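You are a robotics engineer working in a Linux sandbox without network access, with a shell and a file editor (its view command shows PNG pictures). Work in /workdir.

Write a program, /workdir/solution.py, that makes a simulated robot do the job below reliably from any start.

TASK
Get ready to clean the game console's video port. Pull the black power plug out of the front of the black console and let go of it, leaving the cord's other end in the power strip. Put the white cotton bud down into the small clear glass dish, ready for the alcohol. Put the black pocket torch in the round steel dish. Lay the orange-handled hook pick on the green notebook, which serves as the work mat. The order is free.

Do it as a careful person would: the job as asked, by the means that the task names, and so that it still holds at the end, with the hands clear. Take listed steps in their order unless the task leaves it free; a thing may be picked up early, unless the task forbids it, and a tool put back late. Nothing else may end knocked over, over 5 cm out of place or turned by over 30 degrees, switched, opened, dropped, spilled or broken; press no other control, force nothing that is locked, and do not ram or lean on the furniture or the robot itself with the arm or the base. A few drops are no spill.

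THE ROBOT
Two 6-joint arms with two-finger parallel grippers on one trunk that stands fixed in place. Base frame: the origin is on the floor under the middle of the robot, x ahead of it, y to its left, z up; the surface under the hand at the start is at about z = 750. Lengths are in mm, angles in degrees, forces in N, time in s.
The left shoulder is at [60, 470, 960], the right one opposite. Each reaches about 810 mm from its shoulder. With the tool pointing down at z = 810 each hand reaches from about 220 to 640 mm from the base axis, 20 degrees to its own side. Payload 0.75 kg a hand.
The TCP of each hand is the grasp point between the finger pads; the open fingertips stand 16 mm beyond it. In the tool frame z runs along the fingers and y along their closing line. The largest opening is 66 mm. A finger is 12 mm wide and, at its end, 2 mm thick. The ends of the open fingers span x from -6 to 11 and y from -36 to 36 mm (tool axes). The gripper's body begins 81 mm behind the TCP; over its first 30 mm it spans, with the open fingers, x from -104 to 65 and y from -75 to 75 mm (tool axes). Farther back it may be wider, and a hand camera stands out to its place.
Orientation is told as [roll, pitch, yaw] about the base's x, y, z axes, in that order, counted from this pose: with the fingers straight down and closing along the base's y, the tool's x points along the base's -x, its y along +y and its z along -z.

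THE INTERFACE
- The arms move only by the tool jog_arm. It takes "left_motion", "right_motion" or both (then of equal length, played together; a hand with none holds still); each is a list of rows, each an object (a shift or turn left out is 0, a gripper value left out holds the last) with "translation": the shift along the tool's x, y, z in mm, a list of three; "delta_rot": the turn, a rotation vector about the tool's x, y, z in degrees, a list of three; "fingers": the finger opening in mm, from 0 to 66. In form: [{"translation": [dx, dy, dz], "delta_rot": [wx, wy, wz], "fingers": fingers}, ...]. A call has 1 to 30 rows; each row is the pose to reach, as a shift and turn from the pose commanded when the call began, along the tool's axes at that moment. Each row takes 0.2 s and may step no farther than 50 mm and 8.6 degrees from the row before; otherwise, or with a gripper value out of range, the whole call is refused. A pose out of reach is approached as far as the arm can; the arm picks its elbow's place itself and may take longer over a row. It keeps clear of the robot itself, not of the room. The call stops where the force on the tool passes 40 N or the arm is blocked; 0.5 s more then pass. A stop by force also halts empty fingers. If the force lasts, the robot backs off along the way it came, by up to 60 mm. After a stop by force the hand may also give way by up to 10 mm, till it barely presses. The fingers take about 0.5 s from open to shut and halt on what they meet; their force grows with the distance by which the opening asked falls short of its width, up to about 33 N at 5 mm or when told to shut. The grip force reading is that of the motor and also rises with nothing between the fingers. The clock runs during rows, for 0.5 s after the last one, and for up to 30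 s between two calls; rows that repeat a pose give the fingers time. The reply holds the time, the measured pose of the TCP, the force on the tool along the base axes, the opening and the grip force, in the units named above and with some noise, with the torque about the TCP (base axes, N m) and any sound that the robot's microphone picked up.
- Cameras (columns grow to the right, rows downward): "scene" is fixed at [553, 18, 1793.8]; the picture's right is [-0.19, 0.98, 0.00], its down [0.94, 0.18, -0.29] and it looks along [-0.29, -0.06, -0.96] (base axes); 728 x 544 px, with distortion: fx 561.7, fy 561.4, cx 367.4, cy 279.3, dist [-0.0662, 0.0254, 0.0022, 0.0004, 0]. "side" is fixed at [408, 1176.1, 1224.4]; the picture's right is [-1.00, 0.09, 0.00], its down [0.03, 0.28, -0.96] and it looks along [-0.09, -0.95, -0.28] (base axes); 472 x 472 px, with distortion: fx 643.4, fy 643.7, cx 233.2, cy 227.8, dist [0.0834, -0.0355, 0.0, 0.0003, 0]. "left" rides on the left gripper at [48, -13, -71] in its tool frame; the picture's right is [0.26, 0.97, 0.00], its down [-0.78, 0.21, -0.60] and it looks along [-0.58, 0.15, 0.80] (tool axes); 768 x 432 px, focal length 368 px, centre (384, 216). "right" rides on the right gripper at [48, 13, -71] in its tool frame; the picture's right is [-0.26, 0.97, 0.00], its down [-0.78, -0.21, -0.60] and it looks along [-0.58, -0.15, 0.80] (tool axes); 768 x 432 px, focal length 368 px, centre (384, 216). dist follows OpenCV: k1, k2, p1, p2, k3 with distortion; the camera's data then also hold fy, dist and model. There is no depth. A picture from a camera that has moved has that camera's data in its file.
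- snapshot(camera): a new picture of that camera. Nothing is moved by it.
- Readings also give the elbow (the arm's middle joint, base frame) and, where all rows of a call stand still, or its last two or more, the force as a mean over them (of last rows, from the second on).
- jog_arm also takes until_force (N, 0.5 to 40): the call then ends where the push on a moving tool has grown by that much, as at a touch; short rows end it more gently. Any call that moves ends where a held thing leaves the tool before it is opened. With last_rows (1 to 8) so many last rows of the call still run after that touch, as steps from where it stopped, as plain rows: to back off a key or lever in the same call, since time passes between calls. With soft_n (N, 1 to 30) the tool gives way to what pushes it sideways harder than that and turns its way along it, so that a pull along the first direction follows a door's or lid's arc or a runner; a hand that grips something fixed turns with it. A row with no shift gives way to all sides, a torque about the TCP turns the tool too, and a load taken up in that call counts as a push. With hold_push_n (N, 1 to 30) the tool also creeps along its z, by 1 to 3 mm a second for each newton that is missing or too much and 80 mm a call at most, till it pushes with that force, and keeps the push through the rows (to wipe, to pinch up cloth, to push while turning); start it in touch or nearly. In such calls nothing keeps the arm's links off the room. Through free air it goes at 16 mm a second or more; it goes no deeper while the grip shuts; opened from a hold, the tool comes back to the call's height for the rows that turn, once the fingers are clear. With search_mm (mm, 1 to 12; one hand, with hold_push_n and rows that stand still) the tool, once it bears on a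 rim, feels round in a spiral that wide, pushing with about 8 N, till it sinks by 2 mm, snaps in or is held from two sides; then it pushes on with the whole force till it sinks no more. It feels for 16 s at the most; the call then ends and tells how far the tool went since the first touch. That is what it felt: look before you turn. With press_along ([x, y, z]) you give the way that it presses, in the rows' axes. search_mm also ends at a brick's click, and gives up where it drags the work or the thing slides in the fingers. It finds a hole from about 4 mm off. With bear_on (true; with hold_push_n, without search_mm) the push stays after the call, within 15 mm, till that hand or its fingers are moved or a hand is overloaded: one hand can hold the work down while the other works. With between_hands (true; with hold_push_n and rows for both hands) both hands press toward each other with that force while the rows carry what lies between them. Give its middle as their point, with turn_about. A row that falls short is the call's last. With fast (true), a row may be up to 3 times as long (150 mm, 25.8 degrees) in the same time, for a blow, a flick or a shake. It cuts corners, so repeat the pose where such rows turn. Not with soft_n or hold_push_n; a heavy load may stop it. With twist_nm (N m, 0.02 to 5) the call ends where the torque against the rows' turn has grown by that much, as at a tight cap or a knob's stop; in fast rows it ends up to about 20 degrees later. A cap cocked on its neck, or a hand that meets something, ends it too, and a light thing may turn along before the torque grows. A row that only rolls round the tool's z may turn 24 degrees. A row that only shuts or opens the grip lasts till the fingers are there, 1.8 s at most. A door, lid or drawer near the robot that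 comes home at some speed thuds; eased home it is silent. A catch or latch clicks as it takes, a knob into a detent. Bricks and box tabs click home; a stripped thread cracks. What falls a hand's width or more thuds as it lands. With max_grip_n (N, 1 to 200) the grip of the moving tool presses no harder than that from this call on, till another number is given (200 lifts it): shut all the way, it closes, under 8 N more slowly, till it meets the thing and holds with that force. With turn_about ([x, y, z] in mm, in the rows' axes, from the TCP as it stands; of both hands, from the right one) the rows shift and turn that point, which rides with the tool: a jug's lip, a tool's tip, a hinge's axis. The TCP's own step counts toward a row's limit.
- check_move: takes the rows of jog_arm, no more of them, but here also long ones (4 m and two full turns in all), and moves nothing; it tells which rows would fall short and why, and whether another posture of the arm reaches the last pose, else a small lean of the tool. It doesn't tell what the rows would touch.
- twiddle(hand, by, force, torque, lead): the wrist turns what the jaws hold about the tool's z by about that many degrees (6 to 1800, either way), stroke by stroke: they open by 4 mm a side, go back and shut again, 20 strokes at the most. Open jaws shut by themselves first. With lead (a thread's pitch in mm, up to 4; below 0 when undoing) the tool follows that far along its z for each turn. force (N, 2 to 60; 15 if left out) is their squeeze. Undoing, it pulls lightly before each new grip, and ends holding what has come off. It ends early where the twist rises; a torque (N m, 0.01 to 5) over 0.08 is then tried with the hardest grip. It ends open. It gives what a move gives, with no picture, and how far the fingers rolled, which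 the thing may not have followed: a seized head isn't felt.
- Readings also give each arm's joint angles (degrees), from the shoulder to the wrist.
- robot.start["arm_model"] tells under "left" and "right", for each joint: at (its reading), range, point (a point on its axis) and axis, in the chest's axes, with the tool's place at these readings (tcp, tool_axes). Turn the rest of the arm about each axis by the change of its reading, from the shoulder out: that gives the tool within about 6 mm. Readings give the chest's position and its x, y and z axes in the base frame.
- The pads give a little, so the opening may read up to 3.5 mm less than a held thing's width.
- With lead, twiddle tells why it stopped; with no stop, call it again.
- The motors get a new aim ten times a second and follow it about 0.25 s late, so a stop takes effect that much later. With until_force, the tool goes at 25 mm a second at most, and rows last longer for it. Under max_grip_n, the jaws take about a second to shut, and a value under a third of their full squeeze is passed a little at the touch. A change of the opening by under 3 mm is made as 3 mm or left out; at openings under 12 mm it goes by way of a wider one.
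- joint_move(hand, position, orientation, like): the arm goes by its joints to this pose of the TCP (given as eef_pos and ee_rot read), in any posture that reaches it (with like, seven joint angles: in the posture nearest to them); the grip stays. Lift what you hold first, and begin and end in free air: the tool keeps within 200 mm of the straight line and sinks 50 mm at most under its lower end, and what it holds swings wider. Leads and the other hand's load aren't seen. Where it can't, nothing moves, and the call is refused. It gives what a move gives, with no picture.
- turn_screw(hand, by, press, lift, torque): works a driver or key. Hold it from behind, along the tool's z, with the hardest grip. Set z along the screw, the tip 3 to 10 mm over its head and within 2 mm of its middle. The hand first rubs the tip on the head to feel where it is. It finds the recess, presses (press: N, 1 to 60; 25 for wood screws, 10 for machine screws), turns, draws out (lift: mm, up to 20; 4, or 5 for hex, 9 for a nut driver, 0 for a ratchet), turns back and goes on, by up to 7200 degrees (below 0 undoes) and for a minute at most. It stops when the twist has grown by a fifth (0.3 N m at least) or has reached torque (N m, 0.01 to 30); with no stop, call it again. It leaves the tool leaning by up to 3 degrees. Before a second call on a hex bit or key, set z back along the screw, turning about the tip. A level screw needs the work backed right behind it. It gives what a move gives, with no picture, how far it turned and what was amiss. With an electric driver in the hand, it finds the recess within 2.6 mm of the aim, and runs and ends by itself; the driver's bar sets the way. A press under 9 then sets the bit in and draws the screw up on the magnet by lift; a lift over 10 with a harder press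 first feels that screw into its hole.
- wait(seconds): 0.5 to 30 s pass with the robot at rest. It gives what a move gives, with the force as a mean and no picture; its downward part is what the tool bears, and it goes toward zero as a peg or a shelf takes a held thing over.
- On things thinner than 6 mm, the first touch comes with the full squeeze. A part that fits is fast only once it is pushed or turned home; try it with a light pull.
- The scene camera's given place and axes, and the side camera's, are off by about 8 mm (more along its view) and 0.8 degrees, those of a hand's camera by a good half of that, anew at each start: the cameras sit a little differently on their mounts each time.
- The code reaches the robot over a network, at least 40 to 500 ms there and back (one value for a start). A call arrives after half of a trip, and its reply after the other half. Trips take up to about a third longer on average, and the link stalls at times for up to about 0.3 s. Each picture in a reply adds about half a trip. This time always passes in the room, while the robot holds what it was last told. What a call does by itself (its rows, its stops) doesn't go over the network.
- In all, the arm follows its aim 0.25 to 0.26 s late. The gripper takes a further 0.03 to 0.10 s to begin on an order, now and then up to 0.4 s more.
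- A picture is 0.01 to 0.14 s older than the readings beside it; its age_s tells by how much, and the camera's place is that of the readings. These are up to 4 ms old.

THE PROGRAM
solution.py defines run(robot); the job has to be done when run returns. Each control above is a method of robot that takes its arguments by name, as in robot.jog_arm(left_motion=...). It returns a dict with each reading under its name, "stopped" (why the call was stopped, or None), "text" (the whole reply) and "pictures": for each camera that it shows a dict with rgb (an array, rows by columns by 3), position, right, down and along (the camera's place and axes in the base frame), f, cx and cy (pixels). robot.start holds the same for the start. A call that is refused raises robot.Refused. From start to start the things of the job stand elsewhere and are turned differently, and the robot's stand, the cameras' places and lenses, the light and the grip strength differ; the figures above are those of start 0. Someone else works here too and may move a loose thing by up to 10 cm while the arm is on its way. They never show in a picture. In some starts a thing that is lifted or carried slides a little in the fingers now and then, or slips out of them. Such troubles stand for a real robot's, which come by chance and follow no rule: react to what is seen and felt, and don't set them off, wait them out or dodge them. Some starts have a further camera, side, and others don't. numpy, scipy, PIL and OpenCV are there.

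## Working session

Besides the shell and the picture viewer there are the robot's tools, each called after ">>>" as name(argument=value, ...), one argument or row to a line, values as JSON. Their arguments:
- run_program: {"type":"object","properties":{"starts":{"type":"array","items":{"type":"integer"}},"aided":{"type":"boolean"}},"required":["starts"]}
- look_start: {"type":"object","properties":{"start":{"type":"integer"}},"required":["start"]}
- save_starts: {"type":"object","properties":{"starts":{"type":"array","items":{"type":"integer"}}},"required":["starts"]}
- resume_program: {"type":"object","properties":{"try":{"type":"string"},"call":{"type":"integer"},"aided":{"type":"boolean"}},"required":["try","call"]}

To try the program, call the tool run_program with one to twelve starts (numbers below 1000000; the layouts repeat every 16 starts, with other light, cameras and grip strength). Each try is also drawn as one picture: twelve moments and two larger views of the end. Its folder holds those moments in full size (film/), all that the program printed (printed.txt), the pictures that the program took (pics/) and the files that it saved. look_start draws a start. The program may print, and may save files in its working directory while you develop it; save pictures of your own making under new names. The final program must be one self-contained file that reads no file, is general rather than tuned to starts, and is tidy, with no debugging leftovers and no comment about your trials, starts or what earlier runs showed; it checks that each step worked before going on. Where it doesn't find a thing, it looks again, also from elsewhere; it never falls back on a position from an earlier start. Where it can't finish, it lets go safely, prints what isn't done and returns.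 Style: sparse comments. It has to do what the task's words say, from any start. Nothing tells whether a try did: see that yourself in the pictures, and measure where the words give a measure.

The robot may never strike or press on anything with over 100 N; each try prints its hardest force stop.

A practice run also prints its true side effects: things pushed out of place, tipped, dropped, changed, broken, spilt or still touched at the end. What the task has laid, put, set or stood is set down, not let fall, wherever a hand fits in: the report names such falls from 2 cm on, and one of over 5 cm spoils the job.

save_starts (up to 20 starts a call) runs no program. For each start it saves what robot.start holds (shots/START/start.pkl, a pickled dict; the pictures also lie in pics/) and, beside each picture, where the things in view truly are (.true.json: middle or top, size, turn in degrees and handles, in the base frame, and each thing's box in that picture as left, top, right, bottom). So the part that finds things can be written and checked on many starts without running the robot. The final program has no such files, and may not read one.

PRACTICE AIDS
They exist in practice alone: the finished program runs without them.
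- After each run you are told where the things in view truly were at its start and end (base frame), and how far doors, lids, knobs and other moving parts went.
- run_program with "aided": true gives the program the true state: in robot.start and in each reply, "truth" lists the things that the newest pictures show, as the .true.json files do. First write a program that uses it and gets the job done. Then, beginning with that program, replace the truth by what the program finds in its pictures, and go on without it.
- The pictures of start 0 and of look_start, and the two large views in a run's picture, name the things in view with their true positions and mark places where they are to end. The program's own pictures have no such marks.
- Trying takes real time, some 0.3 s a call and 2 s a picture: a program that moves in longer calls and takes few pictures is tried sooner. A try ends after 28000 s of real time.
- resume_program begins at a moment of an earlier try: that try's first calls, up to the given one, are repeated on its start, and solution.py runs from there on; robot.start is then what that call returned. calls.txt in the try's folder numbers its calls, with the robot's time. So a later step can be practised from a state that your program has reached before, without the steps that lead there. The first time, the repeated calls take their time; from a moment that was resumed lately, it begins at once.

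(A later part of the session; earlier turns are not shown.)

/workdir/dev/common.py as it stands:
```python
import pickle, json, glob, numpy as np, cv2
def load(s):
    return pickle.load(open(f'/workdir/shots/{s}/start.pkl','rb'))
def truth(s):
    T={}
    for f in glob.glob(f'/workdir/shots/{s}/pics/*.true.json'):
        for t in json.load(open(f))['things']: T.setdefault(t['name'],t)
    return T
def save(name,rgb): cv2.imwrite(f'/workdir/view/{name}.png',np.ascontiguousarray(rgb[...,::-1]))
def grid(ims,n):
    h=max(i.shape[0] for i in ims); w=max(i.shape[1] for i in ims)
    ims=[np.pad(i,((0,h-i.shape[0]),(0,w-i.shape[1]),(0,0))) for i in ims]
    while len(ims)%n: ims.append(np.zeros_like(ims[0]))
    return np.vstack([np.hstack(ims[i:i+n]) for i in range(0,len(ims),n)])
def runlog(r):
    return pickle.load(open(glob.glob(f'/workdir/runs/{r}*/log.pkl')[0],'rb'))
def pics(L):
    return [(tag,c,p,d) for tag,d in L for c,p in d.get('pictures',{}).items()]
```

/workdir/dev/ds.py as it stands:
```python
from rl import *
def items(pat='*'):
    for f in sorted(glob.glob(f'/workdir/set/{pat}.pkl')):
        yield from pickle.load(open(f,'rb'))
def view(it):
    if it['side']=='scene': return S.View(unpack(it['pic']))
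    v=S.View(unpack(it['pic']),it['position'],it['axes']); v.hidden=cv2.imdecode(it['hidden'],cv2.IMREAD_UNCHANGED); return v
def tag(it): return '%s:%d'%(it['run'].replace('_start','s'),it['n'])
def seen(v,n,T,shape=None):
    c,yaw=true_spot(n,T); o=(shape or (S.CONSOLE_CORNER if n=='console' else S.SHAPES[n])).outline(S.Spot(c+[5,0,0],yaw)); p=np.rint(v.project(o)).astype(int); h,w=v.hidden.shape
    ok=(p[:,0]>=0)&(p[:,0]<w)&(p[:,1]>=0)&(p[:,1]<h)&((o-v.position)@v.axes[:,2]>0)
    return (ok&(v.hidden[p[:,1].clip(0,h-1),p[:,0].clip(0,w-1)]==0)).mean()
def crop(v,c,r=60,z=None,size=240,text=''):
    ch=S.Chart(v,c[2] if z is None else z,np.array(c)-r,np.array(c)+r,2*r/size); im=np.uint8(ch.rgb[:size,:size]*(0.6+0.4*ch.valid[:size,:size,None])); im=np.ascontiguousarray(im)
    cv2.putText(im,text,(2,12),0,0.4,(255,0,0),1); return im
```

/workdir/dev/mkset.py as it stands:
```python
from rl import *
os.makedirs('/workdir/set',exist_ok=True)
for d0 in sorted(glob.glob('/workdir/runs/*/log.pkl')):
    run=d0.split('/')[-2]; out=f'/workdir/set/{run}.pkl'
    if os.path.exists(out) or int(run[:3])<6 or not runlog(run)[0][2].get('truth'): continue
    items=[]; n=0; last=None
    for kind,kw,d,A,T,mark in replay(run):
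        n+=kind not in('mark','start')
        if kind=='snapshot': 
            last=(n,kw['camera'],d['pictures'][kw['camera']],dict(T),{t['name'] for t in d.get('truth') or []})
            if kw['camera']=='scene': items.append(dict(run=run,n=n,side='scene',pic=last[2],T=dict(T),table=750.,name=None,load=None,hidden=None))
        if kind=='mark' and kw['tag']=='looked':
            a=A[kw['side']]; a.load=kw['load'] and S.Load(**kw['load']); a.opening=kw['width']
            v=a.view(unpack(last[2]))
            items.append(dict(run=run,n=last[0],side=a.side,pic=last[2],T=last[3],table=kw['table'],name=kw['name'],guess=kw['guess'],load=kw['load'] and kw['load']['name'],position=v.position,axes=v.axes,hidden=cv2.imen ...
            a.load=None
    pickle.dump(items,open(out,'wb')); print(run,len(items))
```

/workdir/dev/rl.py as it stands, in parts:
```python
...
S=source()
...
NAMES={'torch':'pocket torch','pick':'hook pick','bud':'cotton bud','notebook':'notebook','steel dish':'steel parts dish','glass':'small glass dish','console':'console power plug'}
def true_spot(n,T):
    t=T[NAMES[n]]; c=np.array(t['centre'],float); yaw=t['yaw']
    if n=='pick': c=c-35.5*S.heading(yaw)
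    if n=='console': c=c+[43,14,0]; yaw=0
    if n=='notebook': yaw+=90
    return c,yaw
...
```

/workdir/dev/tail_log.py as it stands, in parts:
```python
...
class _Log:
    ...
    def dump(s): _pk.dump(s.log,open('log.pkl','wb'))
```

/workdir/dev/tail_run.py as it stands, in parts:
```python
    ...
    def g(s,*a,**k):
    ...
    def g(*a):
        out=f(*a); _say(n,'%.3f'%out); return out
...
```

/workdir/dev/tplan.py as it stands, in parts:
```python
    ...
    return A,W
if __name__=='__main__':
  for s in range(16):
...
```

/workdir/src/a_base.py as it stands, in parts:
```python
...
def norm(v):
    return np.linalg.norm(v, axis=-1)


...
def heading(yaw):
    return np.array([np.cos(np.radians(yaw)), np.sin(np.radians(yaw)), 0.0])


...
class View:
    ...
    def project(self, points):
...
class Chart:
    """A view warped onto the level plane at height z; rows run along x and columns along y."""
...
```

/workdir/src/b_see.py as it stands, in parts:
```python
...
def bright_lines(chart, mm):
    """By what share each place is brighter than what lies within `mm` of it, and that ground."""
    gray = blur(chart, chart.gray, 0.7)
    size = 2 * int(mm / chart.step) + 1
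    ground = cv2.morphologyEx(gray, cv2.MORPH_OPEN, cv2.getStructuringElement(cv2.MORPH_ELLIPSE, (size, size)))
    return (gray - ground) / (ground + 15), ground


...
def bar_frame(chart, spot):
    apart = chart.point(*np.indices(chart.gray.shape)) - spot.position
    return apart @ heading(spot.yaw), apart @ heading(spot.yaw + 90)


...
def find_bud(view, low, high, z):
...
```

```bash
cd /workdir/dev; time python3 mkset.py; cd ..; grep -n "bud\|calibrate" runs/011_start27/trace.txt | head -60 | cut -c1-170
```

```text
010_start21 58
010_start24 56
011_start24 37
011_start25 40
011_start26 40
011_start27 71
011_start28 54
011_start29 301
011_start30 33
011_start31 40
3:  36.2 c22 calibrate(left,..) -> True [ 0.7 -0.3  0.4 -1.6 -0.7  3.9 -6.3  1.2  0.8  0.3 -0.  -0.4]
4:  69.8 c39 calibrate(right,..) -> True [ 1.7 -0.1  0.3 -3.9  1.3 -1.1 -7.1  1.1  1.7 -0.5  0.5 -0. ]
17: 122.7 c57 look(left,bud,Spot(573,342|90 s0.95),None,..) -> view 
18: 122.7 c57 detect(left,view,bud,[573.5, 341.9, 752.5]) -> Spot(620,365|81 s0.94 part) 
19: 130.4 c60 look(left,bud,Spot(620,365|81 s0.94 part),None,..) -> view 
20: 130.4 c60 detect(left,view,bud,[619.8, 364.8, 752.5]) -> Spot(576,392|96 s0.88) 
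21: 140.2 c63 look(left,bud,Spot(576,392|96 s0.88),None,..) -> view 
22: 140.2 c63 detect(left,view,bud,[576.5, 391.7, 752.5]) -> Spot(581,341|89 s0.93) 
23: 148.7 c66 look(left,bud,Spot(581,341|89 s0.93),None,..) -> view 
24: 148.7 c66 detect(left,view,bud,[581.0, 341.2, 752.5]) -> Spot(578,391|97 s0.89) 
25: 153.0 c68 look(left,bud,Spot(567,407|101 s0.91),None,..) -> view 
26: 153.0 c68 detect(left,view,bud,[566.9, 407.1, 752.5]) -> Spot(573,431|101 s0.87) 
27: 161.4 c71 look(left,bud,Spot(573,431|101 s0.87),None,..) -> view 
28: 161.4 c71 detect(left,view,bud,[572.9, 431.1, 752.5]) -> Spot(577,386|96 s0.91) 
29: 168.8 c74 look(left,bud,Spot(577,386|96 s0.91),None,..) -> view 
30: 168.8 c74 detect(left,view,bud,[577.4, 385.8, 752.5]) -> Spot(583,345|90 s0.90) 
31: 171.9 c76 look(left,bud,Spot(583,345|90 s0.90),None,..) -> view 
32: 171.9 c76 detect(left,view,bud,[583.5, 344.8, 752.5]) -> Spot(583,348|90 s0.93) 
95: 351.1 c191 is_home(bud) -> False 
96: 351.1 c191 > take(bud)
97: 360.2 c194 look(left,bud,Spot(583,348|90 s0.93),R(y90 t-0),..) -> view 
98: 360.2 c194 detect(left,view,bud,[582.6, 347.6, 752.5]) -> Spot(579,347|89 s0.92) 
99: 364.3 c197 in_place(left,view,bud) -> False 
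100: 369.5 c200 look(left,bud,Spot(579,347|89 s0.92),R(y89 t-0),..) -> view 
101: 369.5 c200 detect(left,view,bud,[579.5, 346.6, 752.5]) -> Spot(578,390|96 s0.91) 
102: 372.7 c202 look(left,bud,Spot(578,390|96 s0.91),R(y89 t-0),..) -> view 
103: 372.7 c202 detect(left,view,bud,[577.9, 390.0, 752.5]) -> Spot(577,390|96 s0.91) 
104: 377.6 c205 in_place(left,view,bud) -> True 
109: 397.6 c219 take(bud) -> left 
118: 424.7 c238 is_home(bud) -> False 
119: 424.7 c238 > take(bud)
124: 444.3 c246 look(right,bud,Spot(280,-19|45 s0.00),R(y45 t-0),..) -> view 
125: 444.3 c246 detect(right,view,bud,[280.3, -18.9, 750.0]) -> Spot(316,-59|7 s0.79 part) 
126: 448.7 c248 look(right,bud,Spot(316,-59|7 s0.79 part),R(y45 t-0),..) -> view 
127: 448.7 c248 detect(right,view,bud,[316.3, -59.0, 751.1]) -> Spot(299,36|53 s0.78) 
128: 457.2 c251 look(right,bud,Spot(299,36|53 s0.78),R(y45 t-0),..) -> view 
129: 457.2 c251 detect(right,view,bud,[298.8, 36.3, 751.1]) -> Spot(429,-72|38 s0.93) 
130: 461.6 c253 look(right,bud,Spot(429,-72|38 s0.93),R(y45 t-0),..) -> view 
131: 461.6 c253 detect(right,view,bud,[429.5, -72.4, 751.1]) -> Spot(430,-70|38 s0.86) 
132: 465.9 c256 in_place(right,view,bud) -> False 
135: 488.6 c265 look(right,bud,Spot(430,-70|38 s0.86),R(y38 t-0),..) -> view 
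136: 488.6 c265 detect(right,view,bud,[430.0, -69.9, 751.1]) -> Spot(430,-70|38 s0.85) 
137: 493.0 c268 in_place(right,view,bud) -> False 
141: 512.5 c281 take(bud) -> right 
148: 517.2 c283 is_home(bud) -> False 
149: 517.2 c283 > take(bud)
152: 528.9 c288 look(right,bud,Spot(361,-186|-21 s0.00),R(y159 t-0),..) -> view 
153: 528.9 c288 detect(right,view,bud,[361.1, -185.9, 750.0]) -> Spot(366,-114|-1 s0.79 part) 
154: 531.7 c290 look(right,bud,Spot(366,-114|-1 s0.79 part),R(y159 t-0),..) -> view 
155: 531.7 c290 detect(right,view,bud,[366.1, -114.2, 752.3]) -> Spot(281,12|53 s0.95) 
156: 535.0 c292 look(right,bud,Spot(281,12|53 s0.95),R(y159 t-0),..) -> view 
157: 535.0 c292 detect(right,view,bud,[281.0, 11.7, 752.3]) -> Spot(288,10|55 s0.79) 
158: 543.0 c295 look(right,bud,Spot(288,10|55 s0.79),R(y55 t-0),..) -> view 
159: 543.0 c295 detect(right,view,bud,[287.9, 9.9, 752.3]) -> Spot(371,-112|-2 s0.87) 
160: 546.2 c297 look(right,bud,Spot(371,-112|-2 s0.87),R(y55 t-0),..) -> view 
161: 546.2 c297 detect(right,view,bud,[371.4, -112.3, 752.3]) -> Spot(370,-114|-2 s0.78) 
162: 551.2 c299 look(right,bud,Spot(370,-114|-2 s0.78),R(y-2 t-0),..) -> view 
163: 551.2 c299 detect(right,view,bud,[370.4, -113.7, 752.3]) -> Spot(371,-116|-2 s0.78) 
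164: 555.1 c302 in_place(right,view,bud) -> False 
167: 568.9 c308 look(right,bud,Spot(371,-116|-2 s0.78),R(y178 t-0),..) -> view 
real	0m9.978s
user	0m8.260s
sys	0m0.871s
```

```bash
cd /workdir/dev; python3 - <<'E'
from rl import *
for s in range(16):
    T=truth(s)
    print(s,' '.join('%s(%.0f,%.0f|%.0f)'%(n[:5],*T[NAMES[n]]['centre'][:2],T[NAMES[n]]['yaw']) for n in NAMES if NAMES[n] in T))
print(list(truth(11)))
for k,t in truth(11).items(): print(k,t['centre'],t.get('size'),t.get('yaw'))
E
```

```text
0 torch(431,-220|-91) pick(233,-80|79) bud(327,-23|-99) noteb(325,236|155) steel(298,-316|102) glass(387,-82|152) conso(607,-98|-90)
1 torch(431,-220|-91) pick(346,-73|31) bud(314,52|-20) noteb(349,267|-178) steel(309,-276|96) glass(489,-17|123) conso(607,-98|-90)
2 torch(481,-270|-91) pick(386,-214|172) bud(405,8|-65) noteb(337,211|-86) steel(339,-387|56) glass(323,-141|73) conso(657,-148|-90)
3 torch(481,-270|-91) pick(341,-158|63) bud(276,23|110) noteb(344,175|-80) steel(314,-403|77) glass(488,-101|-133) conso(657,-148|-90)
4 torch(431,-220|-91) pick(224,-1|-101) bud(379,-11|-137) noteb(303,284|89) steel(261,-214|-97) glass(385,-96|-76) conso(607,-98|-90)
5 torch(481,-270|-91) pick(362,-130|-17) bud(290,-4|-136) noteb(356,166|102) steel(336,-340|-34) glass(529,-232|94) conso(657,-148|-90)
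6 torch(431,-320|-91) pick(249,-132|179) bud(407,-88|158) noteb(307,75|26) steel(302,-417|7) glass(362,-194|41) conso(607,-198|-90)
7 torch(481,-370|-91) pick(326,-240|-168) bud(298,-165|23) noteb(404,124|10) steel(351,-372|-101) glass(485,-186|-104) conso(657,-248|-90)
8 torch(481,-320|-91) pick(388,-90|4) bud(408,14|-46) noteb(341,225|15) steel(352,-347|14) glass(473,-194|61) conso(657,-198|-90)
9 torch(431,-220|-91) pick(240,15|-90) bud(420,79|-74) noteb(304,298|164) steel(269,-202|94) glass(404,-83|71) conso(607,-98|-90)
10 torch(481,-270|-91) pick(445,-88|-130) bud(443,53|95) noteb(306,118|180) steel(329,-322|-56) glass(534,-211|12) conso(657,-148|-90)
11 torch(431,-370|-91) pick(261,-123|167) bud(436,-72|-142) noteb(334,147|-89) steel(297,-427|-172) glass(343,-267|-109) conso(607,-248|-90)
12 torch(431,-320|-91) pick(254,-110|47) bud(399,-42|-148) noteb(303,201|9) steel(324,-443|-3) glass(422,-188|46) conso(607,-198|-90)
13 torch(481,-270|-91) pick(362,5|-24) bud(407,-134|86) noteb(354,210|-82) steel(368,-329|87) glass(514,-124|-159) conso(657,-148|-90)
14 torch(431,-220|-91) pick(274,20|-57) bud(349,60|-109) noteb(313,237|175) steel(285,-336|77) glass(490,-59|-76) conso(607,-98|-90)
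15 torch(481,-220|-91) pick(309,-74|91) bud(473,40|170) noteb(333,165|2) steel(329,-323|-56) glass(375,-77|-118) conso(657,-98|-90)
['console power plug', 'cotton bud', 'small glass dish', 'pocket torch', 'steel parts dish', 'hook pick', 'notebook', 'console video plug', 'bottle cap', 'torch button', 'wooden toothpick', 'video lead', 'alcohol bottle', 'right thumb stick', 'console power button', 'right stick dome']
console power plug [607.0, -248.0, 779.0] [22.0, 14.0, 51.0] -90.0
cotton bud [436.0, -72.0, 752.0] [76.0, 5.0, 5.0] -142.0
small glass dish [343.0, -267.0, 767.0] [47.0, 46.0, 34.0] -109.0
pocket torch [431.0, -370.0, 760.0] [110.0, 22.0, 22.0] -91.0
steel parts dish [297.0, -427.0, 771.0] [150.0, 146.0, 42.0] -172.0
hook pick [261.0, -123.0, 758.0] [136.0, 23.0, 17.0] 167.0
notebook [334.0, 147.0, 756.0] [155.0, 210.0, 13.0] -89.0
console video plug [515.0, -53.0, 755.0] [20.0, 10.0, 48.0] -140.0
bottle cap [635.0, -472.0, 937.0] [30.0, 30.0, 18.0] -102.0
torch button [430.0, -385.0, 770.0] None None
wooden toothpick [465.0, -402.0, 753.0] [65.0, 2.0, 2.0] 13.0
video lead [612.0, 102.0, 754.0] None None
alcohol bottle [635.0, -472.0, 846.0] [68.0, 67.0, 193.0] -102.0
right thumb stick [507.0, 341.0, 791.0] None None
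console power button [672.0, -234.0, 807.0] None None
right stick dome [507.0, 341.0, 778.0] None None
```

```bash
cd /workdir/dev; cat > tbud.py <<'E'
from ds import *
def aligned(v,sp,z,text=''):
    u,w=np.meshgrid(np.arange(-70,70,0.4),np.arange(-14,14,0.4))
    P=np.r_[sp.position[:2],z]+u[...,None]*S.heading(sp.yaw)+w[...,None]*S.heading(sp.yaw+90)
    im=cv2.remap(v.rgb,v.project(P).astype(np.float32),None,cv2.INTER_LINEAR); cv2.putText(im,text,(2,10),0,0.35,(255,0,0),1); return im
if __name__=='__main__':
  good=[];bad=[]
  for it in items():
    if it['side']=='scene' or it['name'] not in('bud',) : continue
    v=view(it); T=it['T']
    if NAMES['bud'] not in T: continue
    c,yaw=true_spot('bud',T)
    if c[2]>760: continue
    for sp in S.find_bud(v,it['guess']-175,it['guess']+175,it['table']):
        ok=np.linalg.norm((sp.position-c)[:2])<25
        if sp.score>0.58 or ok: (good if ok else bad).append((sp.score,it['run'],aligned(v,sp,it['table']+2.5,'%s %.2f %s (%d,%d)'%(tag(it),sp.score,'' if sp.whole else 'part',*sp.position[:2]))))
  print(len(good),len(bad))
  seen={}; g=[]
  for s,r,im in good:
    seen[r]=seen.get(r,0)+1
    if seen[r]<=2: g.append(im)
  save('good',grid(g[:48],4)); bad.sort(key=lambda b:-b[0]); save('bad',grid([b[2] for b in bad[::max(1,len(bad)//48)][:48]],4))
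E
time python3 tbud.py
```

```text
161 69
real	1m29.370s
user	1m26.829s
sys	0m1.480s
```

View /workdir/view/good.png

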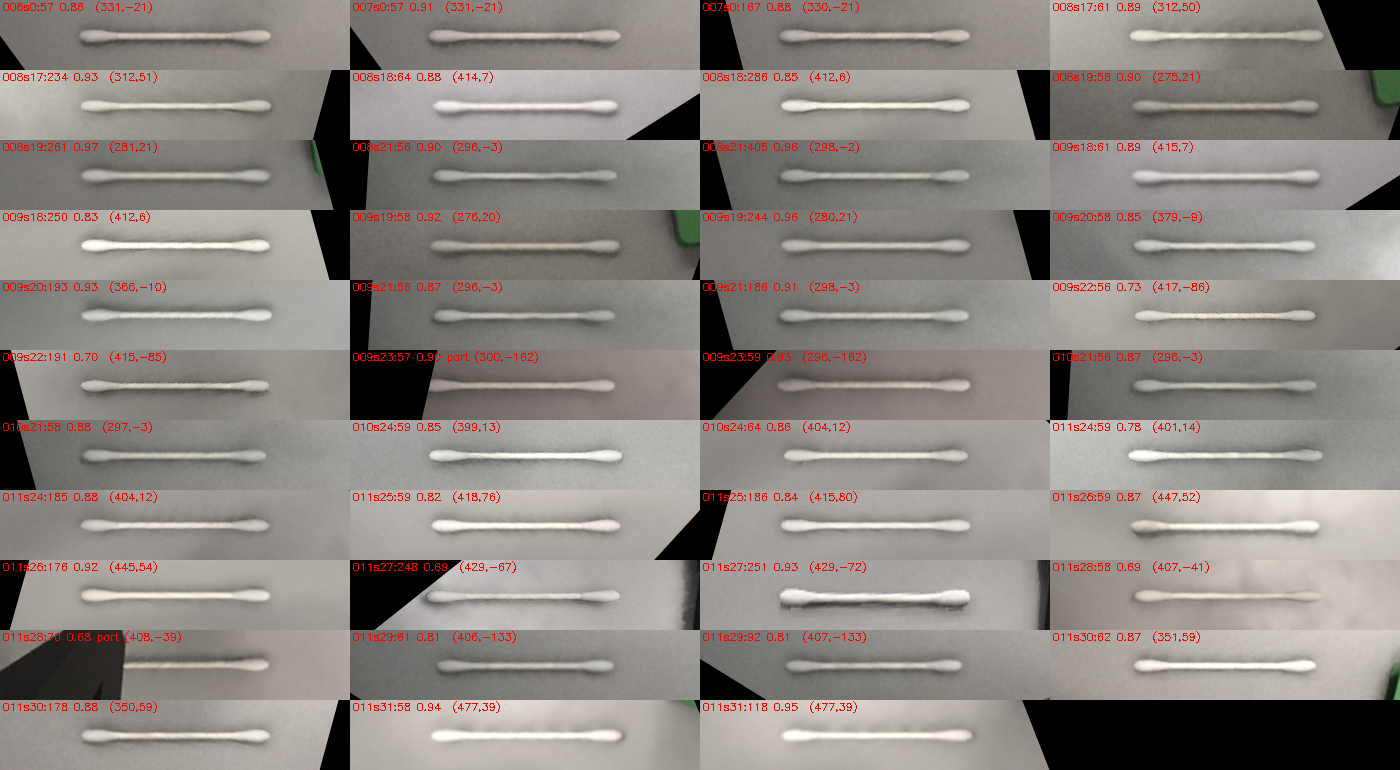

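View /workdir/view/bad.png

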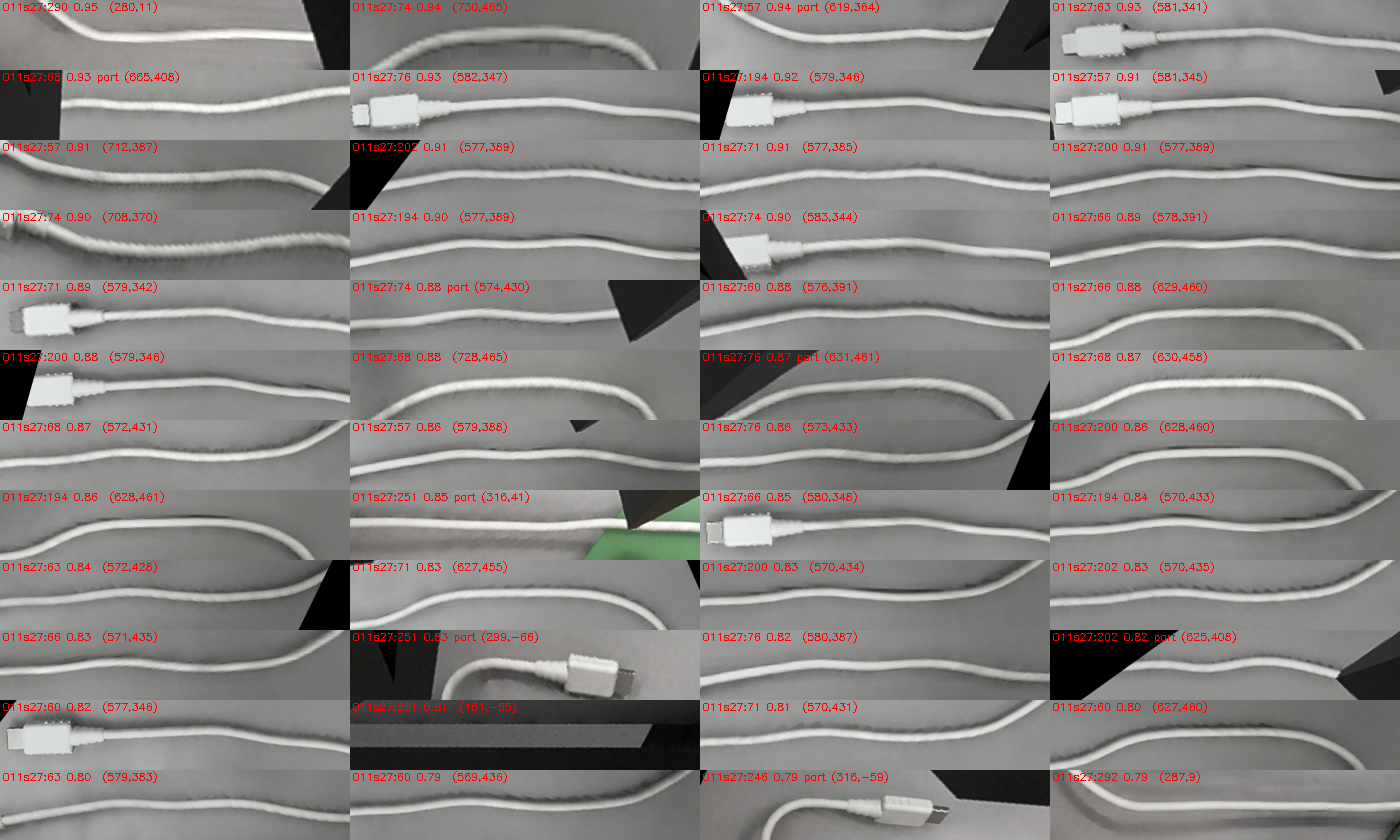

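```bash
cd /workdir/dev; cat > tbud2.py <<'E'
from ds import *
from tbud import aligned
from multiprocessing import Pool
def feats(chart,lines,sp):
    along,across=S.bar_frame(chart,sp)
    def prof(sel): return lines[sel&chart.valid]
    shaft=np.percentile(prof((abs(along)<22)&(abs(across)<1.5)),70) if prof((abs(along)<22)&(abs(across)<1.5)).size else 1
    b=[]
    for s in(1,-1):
        sel=(s*along>41)&(s*along<51)&(abs(across)<10); p=np.sort(prof(sel))
        b.append(p[-12:].mean()/shaft if p.size>12 else 0)
    mid=prof((abs(along)<20)&(abs(across)<4)).mean(); sw=[prof((abs(s*along-32)<3.5)&(abs(across)<4)).mean()/mid for s in(1,-1)]
    return shaft,max(b),min(sw),max(sw)
def work(it):
    v=view(it); T=it['T']; out=[]
    c,yaw=true_spot('bud',T)
    lo,hi=(it['guess']-175,it['guess']+175) if it['side']!='scene' else S.WORK_AREA
    chart=S.Chart(v,it['table']+2.5,lo,hi,1.0); lines=S.bright_lines(chart,4)[0]
    for sp in S.find_bud(v,lo,hi,it['table']):
        ok=np.linalg.norm((sp.position-c)[:2])<25
        if ok and c[2]>760: continue
        out.append((ok,it['side']=='scene',sp.whole,sp.score,*feats(chart,lines,sp),tag(it),sp.position[:2],aligned(v,sp,it['table']+2.5,'%s %.2f %s (%d,%d)'%(tag(it),sp.score,'' if sp.whole else 'part',*sp.position[:2]))))
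    return out
if __name__=='__main__':
    cv2.setNumThreads(1)
    its=[it for it in items() if NAMES['bud'] in it['T'] and not (it['run']=='011_start29' and it['n']%4) and not (it['run'].startswith('010') and it['n']%3)]
    with Pool(2) as p: R=sum(p.map(work,its),[])
    pickle.dump(R,open('/tmp/R.pkl','wb'))
E
time python3 tbud2.py 2>/dev/null; python3 - <<'E'
import pickle,numpy as np
np.set_printoptions(suppress=True,precision=2,linewidth=200)
R=pickle.load(open('/tmp/R.pkl','rb'))
for ok in(1,0):
  for sc in(0,1):
    for wh in(1,0):
      A=np.array([r[3:8] for r in R if r[0]==ok and r[1]==sc and r[2]==wh and r[9][0]>178],float)
      if len(A): print('ok',ok,'scene',sc,'whole',wh,len(A)); print(np.nanpercentile(A,[0,5,50,95,100],axis=0).T)
E
```

```text
ok 1 scene 0 whole 1 152
[[0.47 0.59 0.86 0.97 0.98]
 [0.11 0.18 0.37 0.49 0.51]
 [0.01 0.02 0.06 0.79 3.44]
 [0.   0.37 1.45 2.13 3.76]
 [0.01 0.74 1.8  4.3  5.94]]
ok 1 scene 0 whole 0 96
[[ 0.45  0.46  0.67  0.86  0.95]
 [ 0.12  0.16  0.38  0.54  1.  ]
 [ 0.    0.01  0.03  0.4   1.24]
 [ 0.    0.03  1.44  4.44 14.86]
 [ 0.72  0.94  1.67  4.44 14.86]]
ok 1 scene 1 whole 1 34
[[0.55 0.63 0.99 1.   1.  ]
 [0.09 0.09 0.2  0.24 0.25]
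 [0.03 0.03 0.06 0.19 0.22]
 [0.53 0.56 1.24 1.67 1.68]
 [1.05 1.26 1.63 1.89 2.09]]
ok 0 scene 0 whole 1 1013
[[ 0.45  0.47  0.65  0.87  0.98]
 [ 0.05  0.09  0.19  0.69  1.38]
 [ 0.01  0.09  0.99  2.78 14.84]
 [ 0.    0.04  0.72  1.2   4.9 ]
 [ 0.01  0.1   1.02  2.39 13.42]]
ok 0 scene 0 whole 0 419
[[0.45 0.46 0.53 0.8  0.99]
 [0.   0.07 0.23 0.98 1.36]
 [0.   0.02 0.8  3.15  nan]
 [0.   0.02 0.92 4.7   nan]
 [0.17 0.42 1.22 7.83  nan]]
ok 0 scene 1 whole 1 120
[[0.45 0.47 0.71 0.89 0.98]
 [0.09 0.11 0.23 0.41 0.7 ]
 [0.01 0.01 0.33 1.34 2.29]
 [0.01 0.04 0.37 1.04 1.37]
 [0.05 0.06 1.05 1.66 2.06]]
ok 0 scene 1 whole 0 2
[[0.53 0.54 0.7  0.85 0.87]
 [0.18 0.19 0.29 0.38 0.39]
 [0.   0.01 0.07 0.13 0.14]
 [1.27 1.27 1.27 1.27 1.27]
 [1.69 1.69 1.69 1.69 1.69]]
real	5m41.069s
user	11m2.451s
sys	0m5.556s
numpy/lib/_function_base_impl.py:4671: RuntimeWarning: invalid value encountered in subtract
  diff_b_a = subtract(b, a)
```

```bash
cd /workdir/dev; python3 - <<'E'
import pickle,numpy as np
from common import *
np.set_printoptions(suppress=True,precision=2,linewidth=200)
R=pickle.load(open('/tmp/R.pkl','rb'))
def lab(r):
    im=r[10].copy(); cv2.putText(im,'c%.2f b%.2f sw%.2f %.2f'%r[4:8],(2,66),0,0.35,(0,0,255),1); return im
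bad=[r for r in R if not r[0] and not r[1] and r[9][0]>178 and r[5]<0.45 and r[3]>0.5]
bad.sort(key=lambda r:-r[3]-r[2]); print(len(bad),sum(r[2] for r in bad))
odd=[r for r in R if r[0] and not r[1] and (r[5]>0.3 or r[6]<1.0 or r[3]<0.7) and r[2]]
print(len(odd))
save('bad',grid([lab(r) for r in bad[:48]],4)); save('good',grid([lab(r) for r in odd[:48]],4))
E
```

```text
367 244
46
```

View /workdir/view/good.png

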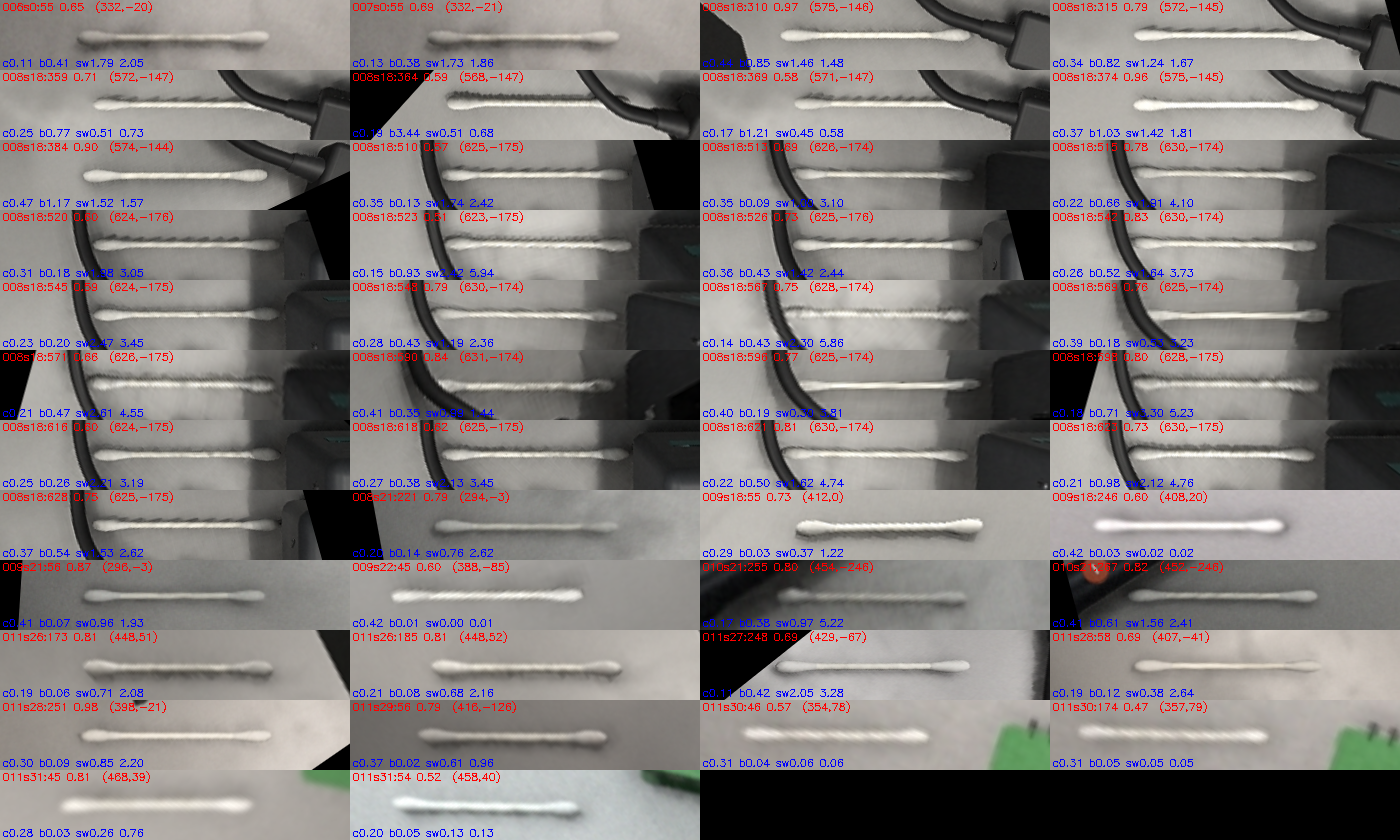

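View /workdir/view/bad.png

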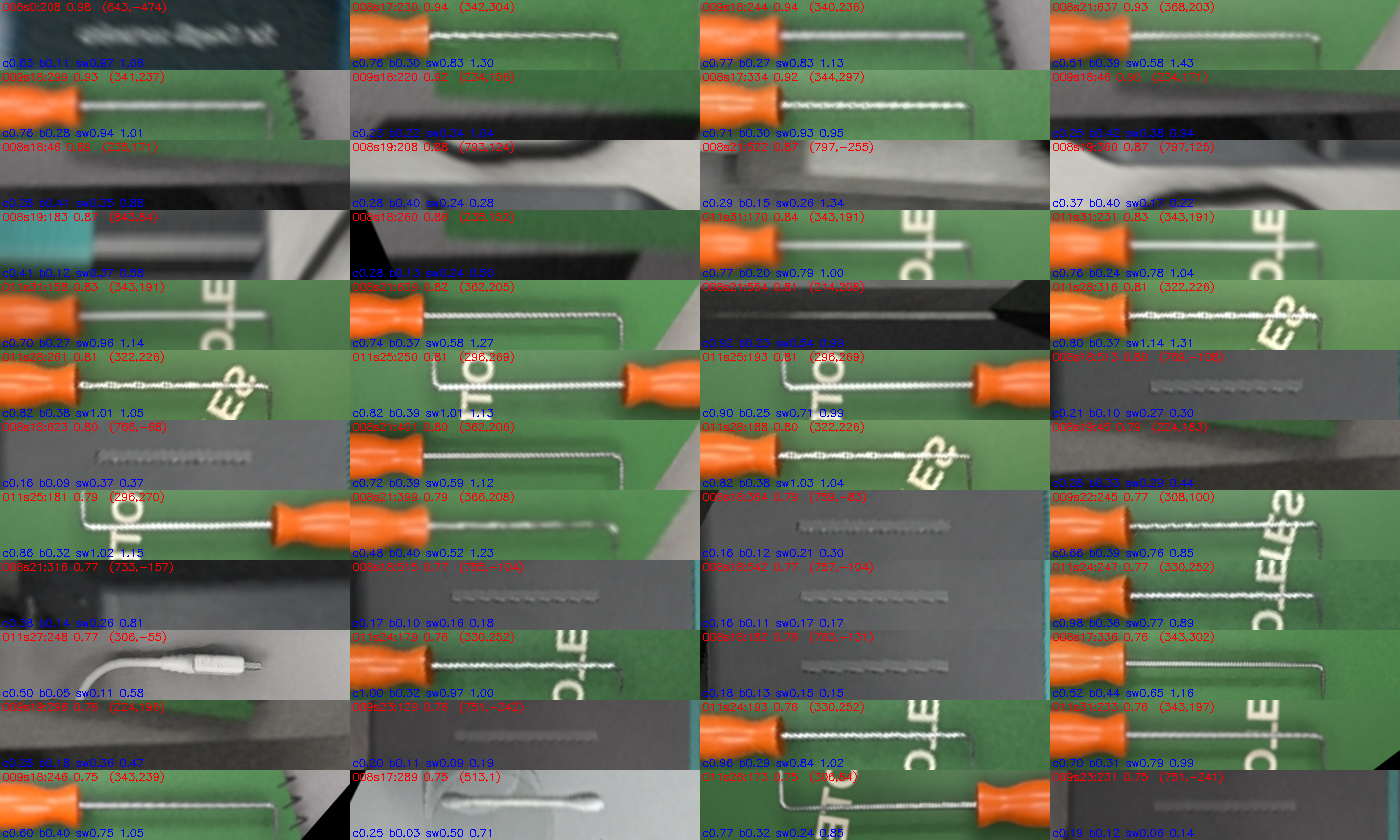

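```bash
cd /workdir/dev; cat > tbud3.py <<'E'
import pickle,numpy as np
from common import *
np.set_printoptions(suppress=True,precision=2,linewidth=200)
R=pickle.load(open('/tmp/R.pkl','rb'))
u=np.arange(-70,70,0.4); w=np.arange(-14,14,0.4)
def f(im):
    g=im.astype(np.float32).mean(2)[abs(w)<7.1]; ww=w[abs(w)<7.1]
    g=cv2.GaussianBlur(g,(0,0),4,sigmaY=0.5)
    ground=np.maximum(g[ww<-4.5].mean(0),g[ww>4.5].mean(0))
    ex=np.maximum(g-ground,0)[abs(ww)<4.5]; peak=ex.max(0); width=(ex>0.4*peak).sum(0)*0.4
    width=ex.sum(0)*0.4/(peak+1e-3)
    sh=abs(u)<20; p0,w0=np.median(peak[sh]),np.median(width[sh])
    heads=[(width*(peak>0.35*p0))[(s*u>25)&(s*u<37)].max()-w0 for s in(1,-1)]
    bey=[np.median(peak[(s*u>42)&(s*u<48)])/(p0+1e-3) for s in(1,-1)]
    return w0,min(heads),max(bey),p0/np.median(ground[sh])
def lab(r):
    im=r[10].copy(); cv2.putText(im,'w%.1f h%.1f b%.2f c%.2f'%f(r[10]),(2,66),0,0.35,(0,0,255),1); return im
G=[r for r in R if r[0] and not r[1] and r[2]]; B=[r for r in R if not r[0] and not r[1] and r[2] and r[9][0]>178]
for X in(G,B): print(np.percentile([f(r[10]) for r in X],[0,5,10,25,50,75,90,95,100],axis=0).T)
ok=lambda r:(lambda a:a[0]<3.5 and a[1]>0.6 and a[2]<0.4)(f(r[10]))
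g=[r for r in G if not ok(r)]; b=[r for r in B if ok(r)]; print(len(g),len(G),len(b),len(B))
b.sort(key=lambda r:-r[3])
save('good',grid([lab(r) for r in g[:32]]+[np.zeros((70,350,3),np.uint8)]*(4+(-len(g[:32]))%4)+[lab(r) for r in b[:24]],4))
E
python3 tbud3.py
```

```text
[[ 1.15  1.33  1.43  1.59  1.71  1.82  2.03  2.39  3.15]
 [-2.78  0.24  0.81  1.12  1.36  1.49  1.61  1.65  1.81]
 [ 0.    0.    0.    0.    0.01  0.02  0.03  0.07  1.41]
 [ 0.16  0.26  0.3   0.38  0.47  0.55  0.58  0.6   0.68]]
[[    0.       1.17     1.67     2.32     3.06     3.83     5.11     5.65     7.37]
 [   -7.37    -3.84    -2.69    -0.73    -0.15     0.1      0.49     0.79     2.6 ]
 [    0.       0.       0.       0.06     0.76     1.08     1.37     1.8  27931.1 ]
 [    0.       0.04     0.1      0.16     0.26     0.47     0.75     1.08     2.33]]
14 152 22 1013
```

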